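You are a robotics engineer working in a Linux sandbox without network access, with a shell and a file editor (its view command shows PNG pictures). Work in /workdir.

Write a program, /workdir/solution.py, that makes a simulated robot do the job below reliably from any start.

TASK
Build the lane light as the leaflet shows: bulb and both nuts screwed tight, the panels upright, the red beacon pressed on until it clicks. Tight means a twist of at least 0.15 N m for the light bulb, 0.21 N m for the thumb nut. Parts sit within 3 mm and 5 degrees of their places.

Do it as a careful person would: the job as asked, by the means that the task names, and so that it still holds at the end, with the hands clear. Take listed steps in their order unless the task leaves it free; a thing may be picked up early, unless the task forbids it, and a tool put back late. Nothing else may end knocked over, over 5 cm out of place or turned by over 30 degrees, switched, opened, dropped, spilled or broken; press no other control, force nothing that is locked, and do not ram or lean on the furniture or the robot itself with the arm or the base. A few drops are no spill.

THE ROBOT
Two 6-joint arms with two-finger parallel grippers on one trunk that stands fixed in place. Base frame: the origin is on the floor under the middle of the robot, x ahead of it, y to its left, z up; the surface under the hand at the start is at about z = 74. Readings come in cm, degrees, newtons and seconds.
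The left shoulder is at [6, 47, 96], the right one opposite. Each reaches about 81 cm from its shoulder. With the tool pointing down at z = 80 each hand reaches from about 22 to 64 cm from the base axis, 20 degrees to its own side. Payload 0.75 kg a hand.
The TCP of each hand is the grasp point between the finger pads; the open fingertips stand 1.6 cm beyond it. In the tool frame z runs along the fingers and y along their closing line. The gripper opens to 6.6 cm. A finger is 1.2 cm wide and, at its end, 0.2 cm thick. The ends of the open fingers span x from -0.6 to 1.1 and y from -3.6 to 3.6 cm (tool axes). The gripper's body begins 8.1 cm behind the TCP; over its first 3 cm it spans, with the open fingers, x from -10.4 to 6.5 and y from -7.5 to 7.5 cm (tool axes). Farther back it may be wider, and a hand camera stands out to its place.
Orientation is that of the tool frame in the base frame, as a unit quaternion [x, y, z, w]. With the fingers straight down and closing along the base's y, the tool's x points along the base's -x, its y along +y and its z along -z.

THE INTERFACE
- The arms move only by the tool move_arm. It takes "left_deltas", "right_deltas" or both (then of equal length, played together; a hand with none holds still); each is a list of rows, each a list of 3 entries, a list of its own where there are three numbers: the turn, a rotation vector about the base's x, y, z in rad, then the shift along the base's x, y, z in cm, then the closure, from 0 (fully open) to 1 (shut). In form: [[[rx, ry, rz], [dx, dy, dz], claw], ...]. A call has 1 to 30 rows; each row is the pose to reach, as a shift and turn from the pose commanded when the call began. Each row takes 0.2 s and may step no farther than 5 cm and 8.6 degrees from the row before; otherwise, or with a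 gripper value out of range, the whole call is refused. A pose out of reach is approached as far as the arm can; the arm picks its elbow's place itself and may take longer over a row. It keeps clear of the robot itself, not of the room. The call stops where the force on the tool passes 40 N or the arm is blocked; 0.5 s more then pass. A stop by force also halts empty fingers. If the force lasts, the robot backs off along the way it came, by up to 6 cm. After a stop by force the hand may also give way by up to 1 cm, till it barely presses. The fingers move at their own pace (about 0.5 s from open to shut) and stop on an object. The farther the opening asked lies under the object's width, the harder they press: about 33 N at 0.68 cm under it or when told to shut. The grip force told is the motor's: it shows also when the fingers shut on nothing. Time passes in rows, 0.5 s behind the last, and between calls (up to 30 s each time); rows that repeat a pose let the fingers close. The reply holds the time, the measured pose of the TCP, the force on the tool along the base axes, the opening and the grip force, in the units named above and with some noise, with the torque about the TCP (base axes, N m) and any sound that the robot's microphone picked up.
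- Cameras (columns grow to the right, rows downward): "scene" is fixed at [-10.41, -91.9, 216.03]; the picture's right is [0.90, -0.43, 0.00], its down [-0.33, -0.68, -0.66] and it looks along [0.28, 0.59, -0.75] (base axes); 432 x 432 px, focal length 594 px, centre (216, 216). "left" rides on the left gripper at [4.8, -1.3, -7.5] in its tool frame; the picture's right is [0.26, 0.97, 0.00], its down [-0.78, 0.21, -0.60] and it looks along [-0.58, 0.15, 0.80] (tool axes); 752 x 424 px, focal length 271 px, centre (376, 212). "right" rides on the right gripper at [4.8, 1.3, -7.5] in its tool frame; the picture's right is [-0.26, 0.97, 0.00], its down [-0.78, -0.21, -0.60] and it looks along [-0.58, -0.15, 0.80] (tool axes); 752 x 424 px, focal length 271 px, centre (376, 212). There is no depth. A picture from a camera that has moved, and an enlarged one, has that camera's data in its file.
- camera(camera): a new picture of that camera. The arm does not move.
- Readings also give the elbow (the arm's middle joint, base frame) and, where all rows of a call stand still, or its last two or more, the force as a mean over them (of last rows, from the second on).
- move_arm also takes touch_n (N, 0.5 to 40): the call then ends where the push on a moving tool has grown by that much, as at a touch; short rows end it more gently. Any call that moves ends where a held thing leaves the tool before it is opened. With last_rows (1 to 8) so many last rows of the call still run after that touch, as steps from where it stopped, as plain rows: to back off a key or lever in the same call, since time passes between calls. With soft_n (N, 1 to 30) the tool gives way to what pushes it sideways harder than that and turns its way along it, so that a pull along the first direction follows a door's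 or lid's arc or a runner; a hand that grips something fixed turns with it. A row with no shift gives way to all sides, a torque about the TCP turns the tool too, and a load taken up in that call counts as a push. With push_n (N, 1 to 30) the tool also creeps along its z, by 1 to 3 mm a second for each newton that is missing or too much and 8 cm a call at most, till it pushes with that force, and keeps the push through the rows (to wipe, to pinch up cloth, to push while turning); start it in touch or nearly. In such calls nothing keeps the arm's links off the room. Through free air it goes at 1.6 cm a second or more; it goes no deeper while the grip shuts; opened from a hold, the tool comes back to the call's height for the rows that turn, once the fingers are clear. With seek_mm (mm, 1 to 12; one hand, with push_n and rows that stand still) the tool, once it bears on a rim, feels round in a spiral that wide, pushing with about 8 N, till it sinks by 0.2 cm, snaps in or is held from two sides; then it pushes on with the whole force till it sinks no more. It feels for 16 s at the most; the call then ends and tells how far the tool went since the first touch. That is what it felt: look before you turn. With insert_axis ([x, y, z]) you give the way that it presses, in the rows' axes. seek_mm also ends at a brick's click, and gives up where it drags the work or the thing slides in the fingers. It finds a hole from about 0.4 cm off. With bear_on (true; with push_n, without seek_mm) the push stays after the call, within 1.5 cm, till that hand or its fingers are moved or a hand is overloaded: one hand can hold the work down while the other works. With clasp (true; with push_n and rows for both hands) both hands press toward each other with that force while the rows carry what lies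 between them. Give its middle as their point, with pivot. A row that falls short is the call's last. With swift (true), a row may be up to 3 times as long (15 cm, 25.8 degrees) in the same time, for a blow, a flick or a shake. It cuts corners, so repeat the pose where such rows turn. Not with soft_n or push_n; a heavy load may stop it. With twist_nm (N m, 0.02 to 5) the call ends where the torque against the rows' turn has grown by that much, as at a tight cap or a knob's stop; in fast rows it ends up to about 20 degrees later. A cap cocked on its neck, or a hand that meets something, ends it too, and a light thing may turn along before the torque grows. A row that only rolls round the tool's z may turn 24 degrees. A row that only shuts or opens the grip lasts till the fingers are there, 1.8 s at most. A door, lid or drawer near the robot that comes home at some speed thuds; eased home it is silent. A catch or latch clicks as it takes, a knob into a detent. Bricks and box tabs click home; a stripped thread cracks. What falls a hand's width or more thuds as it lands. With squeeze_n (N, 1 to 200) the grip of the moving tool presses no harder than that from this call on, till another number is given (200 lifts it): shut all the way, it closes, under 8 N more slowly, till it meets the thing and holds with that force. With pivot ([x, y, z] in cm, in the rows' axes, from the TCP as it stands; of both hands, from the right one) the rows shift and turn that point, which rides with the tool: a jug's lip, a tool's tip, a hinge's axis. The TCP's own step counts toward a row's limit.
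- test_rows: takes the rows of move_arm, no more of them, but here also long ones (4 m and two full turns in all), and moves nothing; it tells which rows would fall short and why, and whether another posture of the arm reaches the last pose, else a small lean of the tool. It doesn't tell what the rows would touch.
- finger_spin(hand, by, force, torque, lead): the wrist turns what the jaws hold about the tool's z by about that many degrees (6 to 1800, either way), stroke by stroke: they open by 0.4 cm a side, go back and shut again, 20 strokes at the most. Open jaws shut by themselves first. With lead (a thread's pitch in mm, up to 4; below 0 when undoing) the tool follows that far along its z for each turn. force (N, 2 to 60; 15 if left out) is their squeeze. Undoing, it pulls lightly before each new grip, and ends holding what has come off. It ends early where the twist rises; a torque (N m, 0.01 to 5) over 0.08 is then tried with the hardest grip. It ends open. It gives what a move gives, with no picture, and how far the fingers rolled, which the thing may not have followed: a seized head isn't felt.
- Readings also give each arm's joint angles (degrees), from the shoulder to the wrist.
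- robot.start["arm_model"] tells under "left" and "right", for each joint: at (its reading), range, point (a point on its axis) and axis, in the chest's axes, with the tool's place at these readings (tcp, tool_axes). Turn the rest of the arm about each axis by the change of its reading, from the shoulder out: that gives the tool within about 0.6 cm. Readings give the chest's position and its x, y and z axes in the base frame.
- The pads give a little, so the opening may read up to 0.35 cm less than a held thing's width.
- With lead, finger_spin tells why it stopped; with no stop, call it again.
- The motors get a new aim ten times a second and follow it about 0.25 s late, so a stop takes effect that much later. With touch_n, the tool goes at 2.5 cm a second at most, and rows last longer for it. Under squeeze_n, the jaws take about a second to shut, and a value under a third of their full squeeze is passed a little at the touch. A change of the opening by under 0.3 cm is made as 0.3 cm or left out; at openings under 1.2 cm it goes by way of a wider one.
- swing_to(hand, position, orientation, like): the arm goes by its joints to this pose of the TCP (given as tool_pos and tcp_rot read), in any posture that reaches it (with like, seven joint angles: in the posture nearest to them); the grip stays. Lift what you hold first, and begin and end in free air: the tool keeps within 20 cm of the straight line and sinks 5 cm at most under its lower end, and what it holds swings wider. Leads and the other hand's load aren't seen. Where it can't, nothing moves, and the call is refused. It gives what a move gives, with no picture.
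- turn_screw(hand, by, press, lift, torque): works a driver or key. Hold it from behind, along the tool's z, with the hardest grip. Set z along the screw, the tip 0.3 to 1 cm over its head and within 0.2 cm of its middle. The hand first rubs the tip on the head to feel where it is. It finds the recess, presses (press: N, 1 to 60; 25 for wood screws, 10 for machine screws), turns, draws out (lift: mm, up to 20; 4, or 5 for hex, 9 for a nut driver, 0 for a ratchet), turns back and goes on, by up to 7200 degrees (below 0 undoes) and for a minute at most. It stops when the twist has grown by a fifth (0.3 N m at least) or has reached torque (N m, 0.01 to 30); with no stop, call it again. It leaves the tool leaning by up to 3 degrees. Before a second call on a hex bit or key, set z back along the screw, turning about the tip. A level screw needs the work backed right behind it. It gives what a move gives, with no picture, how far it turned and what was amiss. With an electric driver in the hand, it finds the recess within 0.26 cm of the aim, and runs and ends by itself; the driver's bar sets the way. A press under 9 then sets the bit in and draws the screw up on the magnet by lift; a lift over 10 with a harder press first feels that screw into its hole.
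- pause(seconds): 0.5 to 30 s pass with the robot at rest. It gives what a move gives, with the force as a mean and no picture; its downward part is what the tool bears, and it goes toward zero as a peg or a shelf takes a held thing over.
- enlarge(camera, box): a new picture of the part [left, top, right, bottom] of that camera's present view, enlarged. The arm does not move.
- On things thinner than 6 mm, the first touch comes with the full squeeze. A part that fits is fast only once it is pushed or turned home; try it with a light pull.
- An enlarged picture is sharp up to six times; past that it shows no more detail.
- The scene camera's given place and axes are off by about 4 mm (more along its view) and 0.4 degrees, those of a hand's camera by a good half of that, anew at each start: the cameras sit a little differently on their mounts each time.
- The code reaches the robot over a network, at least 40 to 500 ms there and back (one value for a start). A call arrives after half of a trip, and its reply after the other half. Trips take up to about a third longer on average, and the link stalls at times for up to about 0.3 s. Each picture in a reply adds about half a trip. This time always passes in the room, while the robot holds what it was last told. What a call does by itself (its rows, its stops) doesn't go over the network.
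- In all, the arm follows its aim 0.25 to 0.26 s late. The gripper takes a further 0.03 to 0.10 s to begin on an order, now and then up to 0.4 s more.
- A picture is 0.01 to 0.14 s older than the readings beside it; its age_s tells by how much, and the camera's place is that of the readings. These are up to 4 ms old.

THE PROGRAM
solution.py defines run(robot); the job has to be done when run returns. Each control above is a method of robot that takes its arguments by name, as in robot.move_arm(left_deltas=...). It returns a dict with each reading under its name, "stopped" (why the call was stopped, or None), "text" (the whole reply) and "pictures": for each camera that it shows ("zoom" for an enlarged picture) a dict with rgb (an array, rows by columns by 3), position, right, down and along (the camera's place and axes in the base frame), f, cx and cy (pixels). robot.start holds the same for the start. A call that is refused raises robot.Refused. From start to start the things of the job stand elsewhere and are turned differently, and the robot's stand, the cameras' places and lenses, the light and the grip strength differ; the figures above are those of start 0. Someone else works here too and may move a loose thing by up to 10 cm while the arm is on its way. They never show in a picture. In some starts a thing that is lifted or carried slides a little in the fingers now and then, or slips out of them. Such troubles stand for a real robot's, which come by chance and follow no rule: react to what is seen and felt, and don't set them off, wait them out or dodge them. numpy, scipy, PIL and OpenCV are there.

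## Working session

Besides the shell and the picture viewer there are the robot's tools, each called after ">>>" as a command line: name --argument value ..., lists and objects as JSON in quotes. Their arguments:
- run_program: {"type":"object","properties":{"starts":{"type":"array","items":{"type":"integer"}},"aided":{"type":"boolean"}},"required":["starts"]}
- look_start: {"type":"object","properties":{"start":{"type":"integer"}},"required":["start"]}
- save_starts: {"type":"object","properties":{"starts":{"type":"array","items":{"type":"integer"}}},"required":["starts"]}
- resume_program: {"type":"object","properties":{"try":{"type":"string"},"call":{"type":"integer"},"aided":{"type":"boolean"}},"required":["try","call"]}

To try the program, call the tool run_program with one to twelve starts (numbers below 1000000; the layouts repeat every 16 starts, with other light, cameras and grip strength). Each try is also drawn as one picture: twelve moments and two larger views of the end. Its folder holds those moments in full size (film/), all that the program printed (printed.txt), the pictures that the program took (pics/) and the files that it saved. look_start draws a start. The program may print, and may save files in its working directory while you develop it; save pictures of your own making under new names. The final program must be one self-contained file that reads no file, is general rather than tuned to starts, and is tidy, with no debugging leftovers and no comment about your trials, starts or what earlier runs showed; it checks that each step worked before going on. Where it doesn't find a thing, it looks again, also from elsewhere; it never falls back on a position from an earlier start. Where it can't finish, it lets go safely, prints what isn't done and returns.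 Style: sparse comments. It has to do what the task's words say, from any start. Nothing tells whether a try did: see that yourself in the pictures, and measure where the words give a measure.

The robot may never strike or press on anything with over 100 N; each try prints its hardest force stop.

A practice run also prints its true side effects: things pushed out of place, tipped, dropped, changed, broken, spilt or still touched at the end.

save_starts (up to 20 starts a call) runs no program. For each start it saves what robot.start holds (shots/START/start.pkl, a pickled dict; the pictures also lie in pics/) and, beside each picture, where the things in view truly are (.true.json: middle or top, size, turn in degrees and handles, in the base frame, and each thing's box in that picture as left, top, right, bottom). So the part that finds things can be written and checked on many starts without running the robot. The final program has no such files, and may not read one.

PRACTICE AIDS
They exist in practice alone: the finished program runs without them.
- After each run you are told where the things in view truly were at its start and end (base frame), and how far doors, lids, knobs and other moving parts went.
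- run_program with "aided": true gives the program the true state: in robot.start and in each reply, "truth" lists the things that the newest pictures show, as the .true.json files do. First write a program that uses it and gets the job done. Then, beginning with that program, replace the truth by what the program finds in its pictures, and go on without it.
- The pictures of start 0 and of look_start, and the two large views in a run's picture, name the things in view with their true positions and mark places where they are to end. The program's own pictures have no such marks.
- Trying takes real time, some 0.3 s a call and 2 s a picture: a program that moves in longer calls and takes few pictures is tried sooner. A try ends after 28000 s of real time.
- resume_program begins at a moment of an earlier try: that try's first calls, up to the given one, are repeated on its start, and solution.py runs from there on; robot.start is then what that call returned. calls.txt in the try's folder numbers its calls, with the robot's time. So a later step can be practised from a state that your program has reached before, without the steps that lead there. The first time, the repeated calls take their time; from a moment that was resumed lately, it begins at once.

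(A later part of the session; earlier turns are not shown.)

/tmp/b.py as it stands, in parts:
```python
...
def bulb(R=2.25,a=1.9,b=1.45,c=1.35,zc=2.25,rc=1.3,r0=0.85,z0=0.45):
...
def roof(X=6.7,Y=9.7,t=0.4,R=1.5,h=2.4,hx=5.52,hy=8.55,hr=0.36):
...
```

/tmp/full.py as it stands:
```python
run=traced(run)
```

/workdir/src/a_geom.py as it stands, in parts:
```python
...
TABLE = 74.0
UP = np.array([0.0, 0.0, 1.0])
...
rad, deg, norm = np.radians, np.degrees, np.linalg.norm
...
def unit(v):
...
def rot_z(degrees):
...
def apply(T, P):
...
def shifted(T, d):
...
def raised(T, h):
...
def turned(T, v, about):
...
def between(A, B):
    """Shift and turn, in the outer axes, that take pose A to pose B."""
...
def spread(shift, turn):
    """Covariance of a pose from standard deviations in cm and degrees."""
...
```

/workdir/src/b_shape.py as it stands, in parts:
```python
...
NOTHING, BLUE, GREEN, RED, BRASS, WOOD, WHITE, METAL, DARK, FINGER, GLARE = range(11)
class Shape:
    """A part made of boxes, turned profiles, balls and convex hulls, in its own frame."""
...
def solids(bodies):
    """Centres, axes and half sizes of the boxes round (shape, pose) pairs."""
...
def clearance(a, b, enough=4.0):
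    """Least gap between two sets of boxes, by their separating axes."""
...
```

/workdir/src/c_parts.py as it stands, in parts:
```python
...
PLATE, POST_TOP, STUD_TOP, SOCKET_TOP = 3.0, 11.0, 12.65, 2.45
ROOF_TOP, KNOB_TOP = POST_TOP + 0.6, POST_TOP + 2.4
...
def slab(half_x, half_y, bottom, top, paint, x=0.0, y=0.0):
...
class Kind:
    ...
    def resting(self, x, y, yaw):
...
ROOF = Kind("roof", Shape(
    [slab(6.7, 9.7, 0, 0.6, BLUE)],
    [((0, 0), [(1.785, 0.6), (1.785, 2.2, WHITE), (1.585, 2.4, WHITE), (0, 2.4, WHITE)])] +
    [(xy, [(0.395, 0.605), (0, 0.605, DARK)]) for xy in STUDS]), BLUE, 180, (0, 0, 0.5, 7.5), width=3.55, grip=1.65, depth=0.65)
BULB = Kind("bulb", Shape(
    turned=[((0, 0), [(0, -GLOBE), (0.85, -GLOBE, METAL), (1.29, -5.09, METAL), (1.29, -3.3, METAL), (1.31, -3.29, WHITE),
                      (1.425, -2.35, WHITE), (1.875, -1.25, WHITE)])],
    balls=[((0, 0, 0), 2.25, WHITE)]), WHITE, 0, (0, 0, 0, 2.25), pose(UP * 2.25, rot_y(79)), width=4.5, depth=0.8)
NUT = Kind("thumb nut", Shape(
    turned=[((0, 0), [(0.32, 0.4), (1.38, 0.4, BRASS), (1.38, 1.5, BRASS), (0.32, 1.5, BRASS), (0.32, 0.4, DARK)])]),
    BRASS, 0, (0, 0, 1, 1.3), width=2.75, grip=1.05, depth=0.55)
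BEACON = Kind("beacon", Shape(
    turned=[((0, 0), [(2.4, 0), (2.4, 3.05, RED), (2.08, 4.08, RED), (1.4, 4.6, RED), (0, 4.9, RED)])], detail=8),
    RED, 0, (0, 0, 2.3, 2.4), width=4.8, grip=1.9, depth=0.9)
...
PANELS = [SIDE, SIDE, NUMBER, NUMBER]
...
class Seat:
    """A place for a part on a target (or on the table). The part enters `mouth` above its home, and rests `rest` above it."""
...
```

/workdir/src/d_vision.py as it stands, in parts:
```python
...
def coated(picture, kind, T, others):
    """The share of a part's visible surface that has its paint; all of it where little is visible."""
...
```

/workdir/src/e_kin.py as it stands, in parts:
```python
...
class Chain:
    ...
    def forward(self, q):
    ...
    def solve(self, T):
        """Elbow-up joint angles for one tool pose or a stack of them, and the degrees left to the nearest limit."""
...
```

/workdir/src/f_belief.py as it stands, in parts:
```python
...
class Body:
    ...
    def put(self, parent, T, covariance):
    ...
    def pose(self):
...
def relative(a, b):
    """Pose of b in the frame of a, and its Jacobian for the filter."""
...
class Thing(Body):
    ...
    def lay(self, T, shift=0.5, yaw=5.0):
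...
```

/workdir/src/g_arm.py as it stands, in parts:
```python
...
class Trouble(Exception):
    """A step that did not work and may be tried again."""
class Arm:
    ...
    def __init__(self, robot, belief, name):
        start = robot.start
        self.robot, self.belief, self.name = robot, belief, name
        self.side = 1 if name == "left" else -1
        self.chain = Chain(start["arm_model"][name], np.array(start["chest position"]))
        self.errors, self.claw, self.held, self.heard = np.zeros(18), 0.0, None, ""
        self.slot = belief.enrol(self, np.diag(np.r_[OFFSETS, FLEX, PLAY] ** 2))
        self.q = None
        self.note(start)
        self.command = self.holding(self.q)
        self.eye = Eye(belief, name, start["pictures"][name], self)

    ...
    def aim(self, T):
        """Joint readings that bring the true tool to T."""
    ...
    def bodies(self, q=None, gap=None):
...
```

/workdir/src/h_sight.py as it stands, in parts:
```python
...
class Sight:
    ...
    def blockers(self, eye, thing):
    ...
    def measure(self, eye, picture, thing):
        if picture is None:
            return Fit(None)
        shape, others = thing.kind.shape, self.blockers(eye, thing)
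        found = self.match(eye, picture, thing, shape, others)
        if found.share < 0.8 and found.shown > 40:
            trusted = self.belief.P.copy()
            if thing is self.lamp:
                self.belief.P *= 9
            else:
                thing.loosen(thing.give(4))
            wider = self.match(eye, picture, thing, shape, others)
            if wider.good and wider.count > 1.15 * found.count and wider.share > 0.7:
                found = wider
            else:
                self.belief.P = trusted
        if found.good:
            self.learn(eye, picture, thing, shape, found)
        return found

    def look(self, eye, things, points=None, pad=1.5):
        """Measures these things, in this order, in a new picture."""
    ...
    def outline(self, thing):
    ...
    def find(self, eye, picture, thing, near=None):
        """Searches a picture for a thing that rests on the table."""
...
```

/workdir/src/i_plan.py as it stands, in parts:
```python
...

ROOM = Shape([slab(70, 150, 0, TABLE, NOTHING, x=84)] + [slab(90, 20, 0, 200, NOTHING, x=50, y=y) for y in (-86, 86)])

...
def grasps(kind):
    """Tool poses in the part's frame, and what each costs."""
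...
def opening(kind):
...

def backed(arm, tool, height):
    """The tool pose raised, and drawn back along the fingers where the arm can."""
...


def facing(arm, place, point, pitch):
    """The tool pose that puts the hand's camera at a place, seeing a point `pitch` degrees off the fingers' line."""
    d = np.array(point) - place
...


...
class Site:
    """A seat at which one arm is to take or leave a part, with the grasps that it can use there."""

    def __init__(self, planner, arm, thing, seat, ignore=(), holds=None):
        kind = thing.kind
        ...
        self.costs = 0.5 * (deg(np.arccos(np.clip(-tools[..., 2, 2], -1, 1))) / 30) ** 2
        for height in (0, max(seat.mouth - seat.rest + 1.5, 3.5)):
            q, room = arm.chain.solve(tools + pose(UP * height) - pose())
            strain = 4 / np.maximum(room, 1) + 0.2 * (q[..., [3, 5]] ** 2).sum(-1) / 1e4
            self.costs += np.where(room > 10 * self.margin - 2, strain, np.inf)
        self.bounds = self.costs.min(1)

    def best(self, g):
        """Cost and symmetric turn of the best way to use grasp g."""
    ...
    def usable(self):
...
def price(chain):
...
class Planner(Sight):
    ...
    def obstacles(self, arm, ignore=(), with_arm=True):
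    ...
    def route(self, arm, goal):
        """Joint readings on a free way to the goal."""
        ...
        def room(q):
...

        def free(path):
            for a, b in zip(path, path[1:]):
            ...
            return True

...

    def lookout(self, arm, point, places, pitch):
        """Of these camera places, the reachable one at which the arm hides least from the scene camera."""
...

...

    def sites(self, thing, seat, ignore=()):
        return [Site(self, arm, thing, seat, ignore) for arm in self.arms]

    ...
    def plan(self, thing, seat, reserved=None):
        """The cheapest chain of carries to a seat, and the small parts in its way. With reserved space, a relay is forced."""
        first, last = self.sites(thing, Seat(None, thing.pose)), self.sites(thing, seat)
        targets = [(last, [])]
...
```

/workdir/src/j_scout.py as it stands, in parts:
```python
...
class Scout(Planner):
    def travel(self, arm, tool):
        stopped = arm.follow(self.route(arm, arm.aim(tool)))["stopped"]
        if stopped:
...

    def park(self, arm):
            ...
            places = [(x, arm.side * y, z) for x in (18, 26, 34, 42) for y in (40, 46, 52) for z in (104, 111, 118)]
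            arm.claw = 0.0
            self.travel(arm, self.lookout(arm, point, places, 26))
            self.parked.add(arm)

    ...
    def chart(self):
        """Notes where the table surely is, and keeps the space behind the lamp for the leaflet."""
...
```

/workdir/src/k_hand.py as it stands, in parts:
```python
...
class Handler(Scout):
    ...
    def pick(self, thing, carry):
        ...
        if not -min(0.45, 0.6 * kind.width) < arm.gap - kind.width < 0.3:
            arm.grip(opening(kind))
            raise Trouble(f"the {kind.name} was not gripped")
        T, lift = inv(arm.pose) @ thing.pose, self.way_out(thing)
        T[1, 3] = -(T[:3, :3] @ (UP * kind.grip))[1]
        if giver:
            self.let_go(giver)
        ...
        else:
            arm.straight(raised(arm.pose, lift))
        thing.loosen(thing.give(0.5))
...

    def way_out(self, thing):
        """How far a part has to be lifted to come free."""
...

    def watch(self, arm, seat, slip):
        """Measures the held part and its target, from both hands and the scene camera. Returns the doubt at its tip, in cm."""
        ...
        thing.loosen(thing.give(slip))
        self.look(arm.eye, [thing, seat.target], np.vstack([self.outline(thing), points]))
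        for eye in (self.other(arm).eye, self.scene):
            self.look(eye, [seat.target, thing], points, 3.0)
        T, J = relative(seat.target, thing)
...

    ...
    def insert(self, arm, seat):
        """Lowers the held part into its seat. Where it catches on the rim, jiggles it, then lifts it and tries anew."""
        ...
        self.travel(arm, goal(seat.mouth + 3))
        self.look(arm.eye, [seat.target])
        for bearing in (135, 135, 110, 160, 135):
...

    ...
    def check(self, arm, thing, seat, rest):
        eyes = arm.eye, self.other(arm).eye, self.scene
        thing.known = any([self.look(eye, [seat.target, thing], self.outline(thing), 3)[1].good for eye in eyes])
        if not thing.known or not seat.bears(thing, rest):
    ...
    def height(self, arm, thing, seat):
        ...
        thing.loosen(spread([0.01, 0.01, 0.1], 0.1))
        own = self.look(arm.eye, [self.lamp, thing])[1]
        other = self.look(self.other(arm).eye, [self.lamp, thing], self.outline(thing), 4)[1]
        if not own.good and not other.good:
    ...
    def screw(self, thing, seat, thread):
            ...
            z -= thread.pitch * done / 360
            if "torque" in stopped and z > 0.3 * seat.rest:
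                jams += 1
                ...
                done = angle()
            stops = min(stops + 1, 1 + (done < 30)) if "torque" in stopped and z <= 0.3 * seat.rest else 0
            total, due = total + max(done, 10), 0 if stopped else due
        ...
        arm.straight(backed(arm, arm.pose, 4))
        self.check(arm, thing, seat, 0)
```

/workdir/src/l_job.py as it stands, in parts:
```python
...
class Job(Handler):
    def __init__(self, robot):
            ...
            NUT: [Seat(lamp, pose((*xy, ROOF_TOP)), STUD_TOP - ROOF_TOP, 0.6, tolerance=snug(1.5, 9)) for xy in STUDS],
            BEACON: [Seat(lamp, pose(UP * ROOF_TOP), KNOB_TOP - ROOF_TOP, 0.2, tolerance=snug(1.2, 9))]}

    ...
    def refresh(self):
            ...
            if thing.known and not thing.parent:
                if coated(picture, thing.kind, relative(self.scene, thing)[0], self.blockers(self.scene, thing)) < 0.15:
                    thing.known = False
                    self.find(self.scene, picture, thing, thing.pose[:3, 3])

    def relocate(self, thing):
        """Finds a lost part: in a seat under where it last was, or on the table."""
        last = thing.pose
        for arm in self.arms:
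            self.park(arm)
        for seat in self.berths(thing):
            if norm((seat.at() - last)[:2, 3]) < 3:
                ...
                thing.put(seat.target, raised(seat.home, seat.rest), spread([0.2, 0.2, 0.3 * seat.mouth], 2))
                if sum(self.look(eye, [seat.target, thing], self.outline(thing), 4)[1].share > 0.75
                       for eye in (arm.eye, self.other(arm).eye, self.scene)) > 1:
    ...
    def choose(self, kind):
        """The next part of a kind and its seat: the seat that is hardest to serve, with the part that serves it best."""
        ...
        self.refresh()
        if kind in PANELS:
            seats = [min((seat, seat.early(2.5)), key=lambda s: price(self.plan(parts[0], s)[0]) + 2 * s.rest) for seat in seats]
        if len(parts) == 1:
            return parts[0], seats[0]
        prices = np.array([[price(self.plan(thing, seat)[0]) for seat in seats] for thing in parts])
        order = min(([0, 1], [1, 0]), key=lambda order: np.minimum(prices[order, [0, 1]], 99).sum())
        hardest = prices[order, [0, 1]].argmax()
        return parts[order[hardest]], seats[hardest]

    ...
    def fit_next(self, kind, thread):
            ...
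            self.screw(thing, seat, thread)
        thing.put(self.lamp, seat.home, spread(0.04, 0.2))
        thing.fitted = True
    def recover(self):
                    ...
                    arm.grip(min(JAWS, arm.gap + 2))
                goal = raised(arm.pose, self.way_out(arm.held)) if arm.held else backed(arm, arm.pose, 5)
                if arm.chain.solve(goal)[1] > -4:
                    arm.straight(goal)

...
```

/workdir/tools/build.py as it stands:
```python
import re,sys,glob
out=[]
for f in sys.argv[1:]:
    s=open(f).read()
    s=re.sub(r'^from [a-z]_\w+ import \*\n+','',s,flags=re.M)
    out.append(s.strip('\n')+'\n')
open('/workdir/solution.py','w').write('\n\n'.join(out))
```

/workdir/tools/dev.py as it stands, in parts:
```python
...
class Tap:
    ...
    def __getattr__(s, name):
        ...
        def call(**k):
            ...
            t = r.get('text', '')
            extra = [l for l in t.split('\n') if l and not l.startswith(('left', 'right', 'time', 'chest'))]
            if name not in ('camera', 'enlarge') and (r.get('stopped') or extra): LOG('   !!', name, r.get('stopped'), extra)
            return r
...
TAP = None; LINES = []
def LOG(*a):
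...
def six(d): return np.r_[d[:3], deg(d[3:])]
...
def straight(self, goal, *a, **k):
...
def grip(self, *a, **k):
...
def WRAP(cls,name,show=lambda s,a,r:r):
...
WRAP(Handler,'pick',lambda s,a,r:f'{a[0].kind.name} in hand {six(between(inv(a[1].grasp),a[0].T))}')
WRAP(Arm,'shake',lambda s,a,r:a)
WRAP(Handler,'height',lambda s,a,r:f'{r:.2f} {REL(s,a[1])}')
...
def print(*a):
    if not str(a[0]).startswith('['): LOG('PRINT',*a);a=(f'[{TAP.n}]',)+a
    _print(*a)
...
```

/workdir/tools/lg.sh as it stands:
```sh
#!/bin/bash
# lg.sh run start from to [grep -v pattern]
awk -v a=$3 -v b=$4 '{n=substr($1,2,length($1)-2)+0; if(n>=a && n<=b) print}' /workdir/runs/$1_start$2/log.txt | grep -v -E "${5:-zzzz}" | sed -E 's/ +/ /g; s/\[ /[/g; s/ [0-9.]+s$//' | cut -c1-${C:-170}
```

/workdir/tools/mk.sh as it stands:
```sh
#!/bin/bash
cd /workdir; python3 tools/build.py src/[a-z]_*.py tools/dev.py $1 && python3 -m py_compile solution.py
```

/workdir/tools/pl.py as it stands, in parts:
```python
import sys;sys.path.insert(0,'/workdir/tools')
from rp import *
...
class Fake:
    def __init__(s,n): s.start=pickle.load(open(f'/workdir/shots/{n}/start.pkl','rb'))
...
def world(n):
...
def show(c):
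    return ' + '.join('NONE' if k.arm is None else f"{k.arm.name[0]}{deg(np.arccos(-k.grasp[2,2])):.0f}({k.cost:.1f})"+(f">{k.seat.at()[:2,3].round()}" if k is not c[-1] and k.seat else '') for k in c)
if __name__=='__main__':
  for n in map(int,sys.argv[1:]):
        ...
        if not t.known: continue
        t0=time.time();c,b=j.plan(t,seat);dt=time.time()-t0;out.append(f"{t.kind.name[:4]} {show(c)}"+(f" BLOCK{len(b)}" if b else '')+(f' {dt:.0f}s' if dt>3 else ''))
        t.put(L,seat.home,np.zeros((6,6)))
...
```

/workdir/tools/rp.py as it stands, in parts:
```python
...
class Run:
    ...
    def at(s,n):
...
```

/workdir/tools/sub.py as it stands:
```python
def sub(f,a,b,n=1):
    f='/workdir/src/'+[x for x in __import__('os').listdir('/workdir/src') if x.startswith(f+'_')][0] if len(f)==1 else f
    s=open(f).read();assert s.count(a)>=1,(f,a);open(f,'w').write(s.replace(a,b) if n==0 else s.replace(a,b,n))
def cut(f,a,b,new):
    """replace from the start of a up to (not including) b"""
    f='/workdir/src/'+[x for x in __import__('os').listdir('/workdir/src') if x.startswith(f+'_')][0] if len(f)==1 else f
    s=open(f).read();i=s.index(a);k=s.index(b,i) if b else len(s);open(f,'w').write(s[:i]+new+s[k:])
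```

```bash
cd /workdir; python3 - <<'E'
import sys;sys.path.insert(0,'/workdir/tools')
from sub import *
sub('j','''            arm.claw = 0.0
            self.travel(arm, self.lookout''','''            arm.claw = arm.claw if arm.held else 0.0
            self.travel(arm, self.lookout''')
sub('l','''                if coated(picture, thing.kind, relative(self.scene, thing)[0], self.blockers(self.scene, thing)) < 0.15:
                    thing.known = False
                    self.find(self.scene, picture, thing, thing.pose[:3, 3])''','''                last = thing.pose
                if coated(picture, thing.kind, relative(self.scene, thing)[0], self.blockers(self.scene, thing)) < 0.15:
                    if not self.find(self.scene, picture, thing, last[:3, 3]):
                        thing.lay(last)''')
sub('i','''ROOM = Shape([slab(70, 150, 0, TABLE, NOTHING, x=84)] +''','''ROOM = Shape([slab(70, 150, 0, TABLE, NOTHING, x=84), slab(18, 70, 0, 83, NOTHING)] +
            ''')
cut('i','''        def free(path):''','''    def lookout(''','''        def free(path, wanted, slope):
            for a, b in zip(path, path[1:]):
                n = int((np.abs(b - a) * [1, 1, 1, 0.4, 0.4, 0.3]).max() / 2) + 2
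                for share in np.random.default_rng(0).permutation(np.linspace(0, 1, n)):
                    gap, place = room(a + (b - a) * share)
                    if gap < min(wanted, *(g - 0.3 + slope * norm(place - p) for g, p in ends)) or place[0] < 14:
                        return False
            return True

        def away(q, height, drawn=0):
            T = arm.chain.forward(q)
            lifted, spare = arm.chain.solve(shifted(T, height * (UP - drawn * (UP + T[:3, 2]))))
            return lifted if spare > 0 else q + height * np.array([0, -1, 0, 0, 0.5, 0])

        ends, rng = [room(start), room(goal)], np.random.default_rng(1)
        exits = [(0, 0), *itertools.product((5, 10, 16, 24), (0, 1))]
        for margins in (3.0, 0.15), (1.8, 0.06), (1.0, 0.0):
            for a, b in sorted(itertools.product(exits, repeat=2), key=np.sum):
                path = [start, away(start, *a), away(goal, *b), goal]
                if free(path, *margins):
                    return path[1:]
            for _ in range(150):
                a, b = (away(q, rng.uniform(0, 20), rng.uniform(0, 1.5)) for q in (start, goal))
                via = away((start + goal) / 2, 15) + rng.normal(0, [15, 12, 15, 15, 15, 15])
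                if arm.chain.solve(arm.chain.forward(via))[1] > 0 and free([start, a, via, b, goal], *margins):
                    return [a, via, b, goal]
        raise Trouble("no free way for the arm")

''')
sub('i','''            self.costs += np.where(room > 10 * self.margin - 2, strain, np.inf)
''','''            self.costs += np.where(room > 10 * self.margin - 2, strain, np.inf)
        for tool in arm.failures if holds is None else ():
            self.costs += 3 * (norm((tools - tool)[..., :3, :] * [1, 1, 1, 0.15], axis=(2, 3)) < 0.45)
''')
sub('g','''        self.q = None
''','''        self.q, self.failures = None, []
''')
sub('k','''            arm.grip(opening(kind))
            raise Trouble(f"the {kind.name} was not gripped")''','''            arm.grip(opening(kind))
            arm.failures.append(goal(0))
            raise Trouble(f"the {kind.name} was not gripped")''')
sub('l','''        order = min(([0, 1], [1, 0]), key=lambda order: np.minimum(prices[order, [0, 1]], 99).sum())
        hardest = prices[order, [0, 1]].argmax()
''','''        order = min(([0, 1], [1, 0]), key=lambda order: np.minimum(prices[order, [0, 1]], 99).sum())
        hardest = np.nan_to_num(prices[order, [0, 1]], posinf=0).argmax()
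''')
E
sed -i "s/^C=.*/C={0:(46,19),1:(52,16),2:(51.6,7),3:(46,-6),4:(46,9),5:(52,15),6:(52,16),7:(41.2,26.6),8:(41,9),9:(52,15),10:(47,14),11:(52,1),12:(47,17),13:(41,4),14:(47,12),15:(51.4,18.8)}/" tools/pl.py
cat > /tmp/a3.py <<'E'
import sys;sys.path.insert(0,'/workdir/tools')
from rp import *
R=Run('024/3');j,_,_=R.at(245);j.chart()
t=j.panels[3];print(t.pose[:3,3],j.furniture[0][0].lo,j.furniture[0][0].hi,j.furniture[0][1][:3,3])
for drop in (0,1):
    if drop: j.panels[2].known=False
    for arm in j.arms[:1]:
        s=Site(j,arm,t,Seat(None,t.pose));print(arm.name,np.isfinite(s.bounds).sum(),len(s.usable()))
        for g in np.nonzero(np.isfinite(s.bounds))[0][:14]:
            k=s.costs[g].argmin();tool=s.T@s.turns[k]@s.grasps[g];B=arm.bodies(arm.chain.solve(tool)[0],2.6)
            print(tool[:3,3],tool[:3,2],arm.chain.solve(tool)[1].round(1),np.array([clearance(solids([b]),s.obstacles) for b in B]))
E
python3 /tmp/a3.py
```

```text
[59.95 20.38 74.5 ] [[  0.   -16.33   0.  ]] [[15.   30.07 29.  ]] [63.27 -5.94 74.  ]
left 0 0
left 0 0
```

```bash
cd /workdir; python3 - <<'E'
import sys;sys.path.insert(0,'/workdir/tools')
from sub import *
cut('i','def backed(','def facing(','''def eased(arm, tool):
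    """The tool pose, leant just so far that the arm reaches it."""
    axis = unit(np.cross(arm.chain.shoulder - tool[:3, 3], tool[:3, 2]))
    leant = (turned(tool, rad(angle) * axis, tool[:3, 3]) for angle in range(0, 30, 2))
    return next((T for T in leant if arm.chain.solve(T)[1] > 0), tool)


def backed(arm, tool, height):
    """The tool pose raised, and drawn back along the fingers."""
    return eased(arm, raised(shifted(tool, -height * tool[:3, 2]), height * (1 + tool[2, 2])))


''')
cut('i','''    def __init__(self, planner, arm, thing, seat, ignore=(), holds=None):''','''        for height in (0, max(''','''    def __init__(self, planner, arm, thing, seat, ignore=(), holds=None, rolls=(0,)):
        kind = thing.kind
        self.arm, self.kind, self.seat, self.T = arm, kind, seat, seat.at(seat.rest)
        self.grasps, self.prices = grasps(kind) if holds is None else (np.array(holds), np.zeros(len(holds)))
        self.margin = 0.6 if holds is None else 0.1
        turns = list(itertools.product(range(0, 360, kind.period or 15), rolls))
        self.turns = np.array([turned(pose(R=rot_z(a)), [rad(roll), 0, 0], UP * kind.grip) for a, roll in turns])
        self.obstacles = planner.obstacles(arm, (thing, *ignore), False)
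        tools, self.checked = self.T @ self.turns @ self.grasps[:, None], {}
        self.costs = 0.5 * (deg(np.arccos(np.clip(-tools[..., 2, 2], -1, 1))) / 30) ** 2 + 0.8 * np.abs(turns)[:, 1]
''')
sub('i','''    def sites(self, thing, seat, ignore=()):
        return [Site(self, arm, thing, seat, ignore) for arm in self.arms]''','''    def sites(self, thing, seat, ignore=(), rolls=(0,)):
        return [Site(self, arm, thing, seat, ignore, None, rolls) for arm in self.arms]''')
sub('i','''        first, last = self.sites(thing, Seat(None, thing.pose)), self.sites(thing, seat)''','''        first = self.sites(thing, Seat(None, thing.pose), (), range(-9, 10, 3) if thing.kind in PANELS else (0,))
        last = self.sites(thing, seat)''')
sub('j','self.route(arm, arm.aim(tool))','self.route(arm, arm.aim(eased(arm, tool)))')
sub('k','''        T[1, 3] = -(T[:3, :3] @ (UP * kind.grip))[1]
''','''        if kind in PANELS:
            T = turned(T, np.cross(T[:3, 1], [0, np.sign(T[1, 1]), 0]), apply(T, UP * kind.grip))
        T[1, 3] = -(T[:3, :3] @ (UP * kind.grip))[1]
''')
sub('k','arm.straight(raised(arm.pose, lift))','arm.straight(eased(arm, raised(arm.pose, lift)))')
sub('l','''                goal = raised(arm.pose, self.way_out(arm.held)) if arm.held else backed(arm, arm.pose, 5)
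                if arm.chain.solve(goal)[1] > -4:
                    arm.straight(goal)''','''                arm.straight(eased(arm, raised(arm.pose, self.way_out(arm.held))) if arm.held else backed(arm, arm.pose, 5))''')
E
cat > tools/pl2.py <<'E'
# offline dry run of the whole job's planning (choose + chains), with routes
import sys;sys.path.insert(0,'/workdir/tools')
from pl import *
YAW={1:18,15:206}
def dry(n,jit=0):
    j=world(n);L=j.lamp;out=[];rng=np.random.default_rng(jit)
    if n in YAW:
        j.bulb.lay(BULB.resting(*{1:(63.4,21.2),15:(63.7,9.7)}[n],YAW[n]))
    for t in j.things[:8]:
        if jit: t.T=shifted(t.T,np.r_[rng.normal(0,.4,2),0])
    j.refresh=lambda:0;j.chart()
    for kind in (BULB,*PANELS,ROOF,NUT,NUT,BEACON):
        if not all(t.known for t in j.things if t.kind is kind): continue
        t0=time.time();t,seat=j.choose(kind);c,b=j.plan(t,seat);s=''
        for _ in range(3):
            if b:
                cb=min((j.plan(b[0],x,[(t.kind.shape,c[0].seat.at())])[0] for x in j.seats[b[0].kind]),key=price);s+=f'[{b[0].kind.name[:4]} {show(cb)}] '
                if np.isinf(price(cb)): break
                b[0].lay(cb[0].seat.at());c,b=j.plan(t,seat)
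        dt=time.time()-t0
        out.append(f"{kind.name[:4]}{'*' if kind in PANELS and seat.rest else ''} {s}{show(c)}"+(f' {dt:.0f}s' if dt>8 else ''))
        t.put(L,seat.home,np.zeros((6,6)));t.fitted=True
    return f"{n} "+' | '.join(out)
if __name__=='__main__':
    from multiprocessing import Pool
    for s in Pool(2).starmap(dry,[(int(a),int(os.environ.get('J',0))) for a in sys.argv[1:]],1): print(s)
E
time OMP_NUM_THREADS=1 python3 tools/pl2.py $(seq 0 15)
```

```text
0 bulb l90(11.5) 10s | side l6(2.2) | side l0(1.8) | numb l6(2.1) | numb l0(1.9) | roof [thum r0(2.3)>[34. -7.] + l12(2.8)] r24(3.3)>[46. -5.] + l24(3.5) 8s | thum l6(3.0) | thum l18(2.8) | beac r0(1.8)>[34. -9.] + l18(2.7)
1 bulb NONE | roof [thum l6(3.5)>[35.  6.] + l6(2.0)] [beac r0(1.8)>[ 35. -14.] + l30(4.1)] r36(5.0)>[49. -8.] + l42(6.7) 9s | thum l30(3.9) | thum l0(2.0) | beac l30(4.1)
2 bulb l72(7.2) | roof r42(5.2) | thum r36(4.8) | thum l12(3.0) | beac r42(5.2)
3 bulb r36(7.3) | side l36(10.3) + r24(0.0) | side l24(4.1) | numb l18(8.4) | numb* l48(6.8) | roof r18(2.6) | thum r18(4.3) | thum r6(2.1) | beac r6(2.6)
4 bulb l45(7.3) | side l30(4.4) | side l0(2.0) | numb l18(3.4) | numb l0(2.0) | roof r36(5.0) | thum r30(4.1) | thum l0(2.2) | beac r36(4.8)
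5 bulb l54(8.0) | side l24(4.0) | side l0(2.0) | numb l30(4.4) | numb l0(2.1) | roof [thum l0(2.2)>[34. 24.] + l0(2.0)] r42(5.7)>[36. 10.] + l6(2.1) | thum r12(2.8)>[34.  4.] + l0(2.0) 8s | thum l30(4.1) | beac r24(3.1)>[34.  6.] + l6(2.0)
6 bulb r99(3.1)>[37.  7.] + l36(5.8) 10s | side l24(3.6) | side l0(2.0) | numb l30(4.8) | numb l0(2.2) | roof [thum l6(4.5)>[46. 39.] + l0(1.9)] r42(6.6)>[38. 13.] + l12(2.8) 17s | thum r6(2.9)>[36.  3.] + l6(2.1) 11s | thum l30(4.0) | beac r6(2.5)>[36.  3.] + l6(2.0)
7 bulb l54(8.6) 12s | side l0(2.0) | side l6(1.8) | numb l0(2.0) | numb l6(1.9) | roof l30(3.7) | thum r0(2.3)>[31. -0.] + l6(2.1) 12s | thum l6(4.8) | beac r6(2.2)>[31.  2.] + l0(1.8)
8 bulb r36(5.9) | side l18(3.4) | side l0(2.1) | numb l12(2.6) | numb l0(2.0) | roof r30(3.6) | thum l36(5.9) | thum r24(3.5) | beac r30(4.0)
9 bulb r36(6.2)>[38. -5.] + l18(2.6) | side l24(4.0) | side l0(2.0) | numb l30(4.5) | numb l0(2.1) | roof [thum l0(2.2)>[32. 24.] + l0(2.0)] r24(3.4)>[34. 10.] + l6(1.9) | thum r0(2.7)>[32.  2.] + l0(2.0) 11s | thum l30(4.2) | beac r6(2.3)>[32.  4.] + l6(2.0)
10 bulb r45(4.4)>[33. -5.] + l9(2.2) | roof r48(6.9) | thum l30(4.1) | thum l24(4.1) | beac r12(2.3)>[30.  4.] + l6(1.9)
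11 bulb l72(8.4) | side l12(10.8) + r42(0.0) | side l18(3.3) | numb* l54(7.9) | numb l18(3.8) | roof r30(3.9) | thum r42(5.6) | thum r30(3.8) | beac r30(4.0)
12 bulb l27(8.0) | side l12(2.5) | side l0(1.9) | numb l12(2.6) | numb l0(2.2) | roof l36(5.0) | thum l42(6.3) | thum l24(3.8) | beac r12(2.7)>[33.  4.] + l0(2.1)
13 bulb l45(7.9) | side l36(5.5) | side l0(1.8) | numb l18(3.2) | numb l6(1.9) | roof r18(2.6) | thum r30(4.8) | thum r18(3.4) | beac r18(3.2)
14 bulb l27(6.7) | side l24(3.7) | side l0(1.9) | numb l18(3.2) | numb l0(2.0) | roof r48(6.2) | thum r6(3.3)>[32.  2.] + l6(2.4) 14s | thum r36(4.9) | beac r48(6.1)
15 bulb NONE 25s | roof r42(6.3)>[37. 15.] + l6(2.1) | thum r0(2.3)>[35. -7.] + l24(3.1) | thum l24(4.7) | beac r0(1.8)>[35. -9.] + l24(2.8)
real	2m5.535s
user	3m44.341s
sys	0m0.257s
```

```bash
cd /workdir; tools/mk.sh /tmp/full.py; grep -E "STEP|arc " runs/024_start0/log.txt | tr '\n' ';' | cut -c1-900; echo; tools/lg.sh 024 0 575 612 "see|stops so far|grip" | cut -c1-150;  tools/lg.sh 024 0 828 855 "see|stops so far"| cut -c1-150
```

```text
[26] STEP bulb t=34;[94]   arc left tilt 0 (np.float64(-260.0), 270);[144] STEP side panel t=259;[190] STEP side panel t=310;[236] STEP number panel t=360;[291] STEP number panel t=422;[340] STEP roof t=482;[434] STEP thumb nut t=597;[449] STEP thumb nut t=626;[455] STEP thumb nut t=637;[458] STEP thumb nut t=640;[461] STEP thumb nut t=644;[464] STEP thumb nut t=648;[478] STEP thumb nut t=666;[505]   arc left tilt 0 (np.float64(-255.0), 270);[599] STEP thumb nut t=981;[640]   arc left tilt 12 (np.float64(-330.0), 135);[775] STEP beacon t=1431;

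[575] settle left True 1 [-0.21 0.08 -0.45 0.29 0.69 -0.14] -> [-0.03 0.06 -0.04 0.02 -0.15 0.48]
[577] send left 29 F [-0.4 1.2 0.5] T [0.34 -0.01 0. ] gap 2.59 [41.27 27.34 90.88] [-0.13 0.13]
[579] settle left True 0 [0.01 -0.02 0.09 -0.07 -0.32 -0.4 ] -> [0.01 -0.02 0.09 -0.07 -0.32 -0.4 ]
[581] send left 29 F [-2.8 1.9 -0.6] T [0.38 0.03 0.02] gap 2.55 [41.18 27.31 90.95] [-0.21 0.17]
[585] height 0.09 [-5.49 8.5 11.69 -0.29 -0.57]
[585] settle left True 0 [0.12 -0.05 0.05 -0.18 -0.32 0.02] -> [0.12 -0.05 0.05 -0.18 -0.32 0.02]
[587] send left 29 F [0. 0.4 0.7] T [-0.19 -0.01 -0.14] gap 2.59 [41.15 27.37 90.88] [-0.17 0.05]
[591] height 0.16 [-5.49 8.5 11.76 -0.28 -0.57]
[592] settle left True 1 [0.17 -0.04 0.55 0.58 -0.89 0.73] -> [0.09 -0.11 0.15 -0.13 -0.99 0.34]
[594] send left 30 F [1.9 -2.5 4.9] T [0.03 0.13 0.04] gap 2.66 [41.16 27.19 91.06] [0.58 -0.24]
[596] straight left [0.28 -0.14 0.62 -0.54 -1.35 -0.04] F [1. 0.2 -1.8]
[599] check thumb nut [-5.5 8.48 11.74 -0.25 -0.56]
[599] STEP thumb nut t=981
[600] plan thumb nut [52.22 10.41] rest 0.6 l18(2.8) 0
[604] straight left [-0.04 -0.14 0.2 -0.15 0.2 -0.04] F [-2.7 4.5 0.7]
[606] settle left True 1 [-0.1 -0.03 0.72 -0.17 0.2 -0.03] -> [0.15 0.01 -0.02 -0. -0.34 0.1 ]
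[607] straight left [0.01 -0.19 0.12 -0.51 -0.15 -0.16] F [-1.4 4.2 2.3]
[609] straight left [0.05 -0.07 0.1 -0.25 -0.3 -0.03] F [-1.9 5.1 1.3]
[610] settle left True 1 [0.02 -0.01 0.35 -0.25 -0.3 -0.03] -> [0.09 -0.07 0.07 0.06 -0.22 0.04]
[612] straight left [-0.02 -0.14 0.13 -0.4 0.07 0.19] F [1.6 -3. -3.1]
[830] watch 0.10 [0.01 -0.04 2.12] lean [-0.13 -0.26]
[831] straight left [0.04 -0.07 -0.18 -0.08 0.39 0.17] F [0.1 -0.6 1. ]
[832] straight left [0.03 -0.07 -0.23 -0.08 0. -0.1 ] F [0.7 0.5 0.3]
[833] straight left [0.05 -0.05 -0.1 -0.2 -0.15 0.06] F [0.2 -0.8 2. ]
[833] sink to 0.50 got 0.20 F [0.2 -0.8 2. ]
[836] watch 0.11 [0.07 -0.05 0.19] lean [-0.55 0.11]
[836] sink to 0.20 got 0.19 F [0.2 -0.8 2. ]
[837] send left 2 F [-2.1 1.3 0.5] T [0.09 0.06 0. ] gap 4.66 [46.72 18.74 91.59] [17.93 -5.08]
[838] send left 2 F [-1.8 1.7 6.4] T [0.18 0.25 0.01] gap 4.66 [46.76 18.73 91.54] [18.08 -5.14]
[839] send left 2 F [-4.2 3.6 10.9] T [0.09 -0.02 -0.03] gap 4.66 [46.8 18.78 91.53] [18.39 -5.35]
[840] send left 2 F [-2. 1.9 11.3] T [0.19 0.12 0.02] gap 4.66 [46.79 18.77 91.53] [18.34 -5.4 ]
[841] send left 2 F [-2.7 2.5 10.6] T [0.01 -0.05 -0.02] gap 4.66 [46.79 18.77 91.53] [18.34 -5.4 ]
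[842] send left 2 F [-3.2 1.4 11.4] T [-0.04 -0.06 -0.03] gap 4.66 [46.8 18.78 91.55] [18.32 -5.36]
[843] send left 2 F [-2.3 1.7 14.4] T [0.09 0.13 0.05] gap 4.66 [46.81 18.78 91.51] [18.3 -5.34]
[844] send left 2 F [-3. 2.7 17.1] T [0.21 -0.04 0.05] gap 4.66 [46.79 18.81 91.42] [18.32 -5.01]
[847] grip left (6.6,) gap 6.55 0.00
[848] straight left [0.14 -0.06 -0.08 -0.03 -0.07 -0.17] F [0.6 -1.1 -3. ]
[851] check beacon [0.08 -0.03 11.57 0.64 -0.36]
[852] straight left [-0.02 -0.14 0.06 -0.11 -0.04 -0.22] F [0.9 -1.1 -1.9]
[853] straight right [0.15 0.09 0.17 0.39 -0.28 -0.09] F [0.6 0.1 -1.3]
[855] PRINT The lane light is built.
[855] end: sim 1534.70 real 1554.47 cpu 160.17
```

```bash
cd /workdir; C=250 tools/lg.sh 024 0 505 775 "see|settle|straight|grip|None" | grep -E "height|!!|check|STEP" | sed -E 's/stopped in row/row/; s/\(left hand\): the//; s/; the commanded.*//' | awk '{printf "%s; ", $0}' | sed -E 's/\[-?[0-9.]+ -?[0-9.]+ [0-9.]+ [^]]*\]//g' | cut -c1-2500; echo; C=250 tools/lg.sh 024 0 94 144 "see|settle|straight|grip|None" | sed -E 's/stopped in row/row/; s/\(left hand\): the//; s/; the commanded.*//' | cut -c1-110
```

```text
[505] check thumb nut ; [509] height 0.58 ; [512] height 0.63 ; [520] height 0.57 ; [529] height 0.49 ; [537] height 0.43 ; [547] height 0.36 ; [555] height 0.28 ; [564] height 0.22 ; [574] height 0.15 ; [585] height 0.09 ; [587] !! move_arm row 18  torque grew by the amount asked; [591] height 0.16 ; [594] !! move_arm row 3  torque grew by the amount asked; [599] check thumb nut ; [599] STEP thumb nut t=981; [640] check thumb nut ; [644] height 0.68 ; [647] height 0.65 ; [664] height 0.59 ; [678] height 0.51 ; [692] height 0.45 ; [706] height 0.37 ; [720] height 0.31 ; [734] height 0.24 ; [748] height 0.13 ; [760] height 0.06 ;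 [762] !! move_arm row 22  torque grew by the amount asked; [766] height 0.14 ; [770] !! move_arm row 4  torque grew by the amount asked; [775] check thumb nut ; [775] STEP beacon t=1431; 

[94] check bulb [0. 0. 6.96 -0.37 -0.1 ]
[94] arc left tilt 0 (np.float64(-260.0), 270)
[99] height 1.00 [0.01 0.01 6.95 -0.24 -0.09]
[102] height 1.01 [0. 0.02 6.96 -0.25 -0.1 ]
[104] send left 30 F [0.7 0.6 -4.8] T [0.24 -0.22 0.07] gap 4.29 [46.85 18.77 84.42] [0.26 0.02]
[105] send left 27 F [-0.2 -1.3 7.3] T [-0.06 -0.06 0.08] gap 4.29 [46.51 18.85 84.3 ] [0.03 0.3 ]
[110] height 0.75 [0. 0.03 6.7 -0.28 -0.11]
[113] send left 30 F [-5.7 3. 0.1] T [0.38 -0.18 0.01] gap 4.29 [46.72 18.88 84.34] [-0.34 0.42]
[114] send left 28 F [0.9 -1.5 7.6] T [0.1 0.1 0.06] gap 4.29 [46.73 18.91 84.21] [0.21 0.38]
[119] height 0.54 [0.17 0.02 6.49 -0.72 -1.7 ]
[121] send left 30 F [-7.8 4.4 1.9] T [0.24 -0.3 0.03] gap 4.33 [46.74 18.9 84.17] [-0.31 0.39]
[122] send left 27 F [1.8 -1.1 7.4] T [0.25 0.19 0.05] gap 4.33 [46.75 18.91 84.02] [0.01 0.6 ]
[127] height 0.30 [0.06 -0.03 6.25 -1.6 -2.18]
[130] !! move_arm row 22  torque grew by the amount asked
[130] send left 30 F [1.8 -1. 3. ] T [-0.15 0.18 -0.05] gap 4.33 [46.86 18.93 83.94] [-0.11 0.25]
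[134] height 0.21 [0.04 -0.01 6.16 -1.82 -2.52]
[139] !! move_arm row 3  torque grew by the amount asked
[139] send left 29 F [0.8 -1.1 4.8] T [0.09 0.26 -0.23] gap 4.33 [46.76 18.9 83.83] [0.03 -0.19]
[144] check bulb [0.03 -0. 6.14 -1.08 -1.57]
[144] STEP side panel t=259
```

```bash
cd /workdir; python3 - <<'E'
import sys;sys.path.insert(0,'/workdir/tools')
from sub import *
sub('k','z > 0.3 * seat.rest','z > 0.6 * seat.rest')
sub('k','z <= 0.3 * seat.rest','z <= 0.6 * seat.rest')
sub('k','''        self.check(arm, thing, seat, 0)
''','''        self.check(arm, thing, seat, 0.3 * seat.rest)
''')
sub('k','''    def watch(self, arm, seat, slip):''','''    def marks(self, seat):
        """The things that show where a seat is."""
        return [self.lamp, self.roof] if self.roof.fitted else [seat.target]

    def watch(self, arm, seat, slip):''')
sub('k','self.look(arm.eye, [thing, seat.target], np','self.look(arm.eye, [thing, *self.marks(seat)], np')
sub('k','self.look(eye, [seat.target, thing], points, 3.0)','self.look(eye, [*self.marks(seat), thing], points, 3.0)')
sub('k','self.look(arm.eye, [seat.target])','self.look(arm.eye, self.marks(seat))')
sub('k','self.look(eye, [seat.target, thing], self.outline(thing), 3)[1].good','self.look(eye, [*self.marks(seat), thing], self.outline(thing), 3)[-1].good')
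sub('k','self.look(arm.eye, [self.lamp, thing])[1]','self.look(arm.eye, [*self.marks(seat), thing])[-1]')
sub('k','[self.lamp, thing], self.outline(thing), 4)[1]','[*self.marks(seat), thing], self.outline(thing), 4)[-1]')
sub('l','[seat.target, thing], self.outline(thing), 4)[1]','[*self.marks(seat), thing], self.outline(thing), 4)[-1]')
sub('l','Seat(lamp, pose(UP * ROOF_TOP), KNOB_TOP - ROOF_TOP','Seat(self.roof, pose(UP * (ROOF_TOP - POST_TOP)), KNOB_TOP - ROOF_TOP')
sub('l','thing.put(self.lamp, seat.home, spread(0.04, 0.2))','thing.put(seat.target, seat.home, spread([0.08, 0.08, 0.02], [0.1, 0.1, 0.4]))')
sub('h','''            if thing is self.lamp:
                self.belief.P *= 9''','''            if thing is self.lamp or thing.fitted:
                self.belief.P *= 9''')
sub('/workdir/tools/dev.py',"not l.startswith(('left', 'right', 'time', 'chest'))]","not l.startswith(('left', 'right', 'time', 'chest', 'stop'))]")
sub('/workdir/tools/dev.py',"LOG('   !!', name, r.get('stopped'), extra)","LOG('   !!', (r.get('stopped') or '').split(';')[0].replace('stopped in ',''), extra)")
sub('/workdir/tools/dev.py',"WRAP(Arm,'shake'","WRAP(Scout,'travel',lambda s,a,r:f'{a[0].name} {a[0].pose[:3,3]} miss {six(between(a[1],a[0].pose))}')\nWRAP(Arm,'shake'")
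sub('/workdir/tools/dev.py',"a=(f'[{TAP.n}]',)+a","a=(f'[{TAP.n}]',)+tuple(str(x)[:110] for x in a)")
E
tools/mk.sh /tmp/full.py
```

```text
(no output)
```

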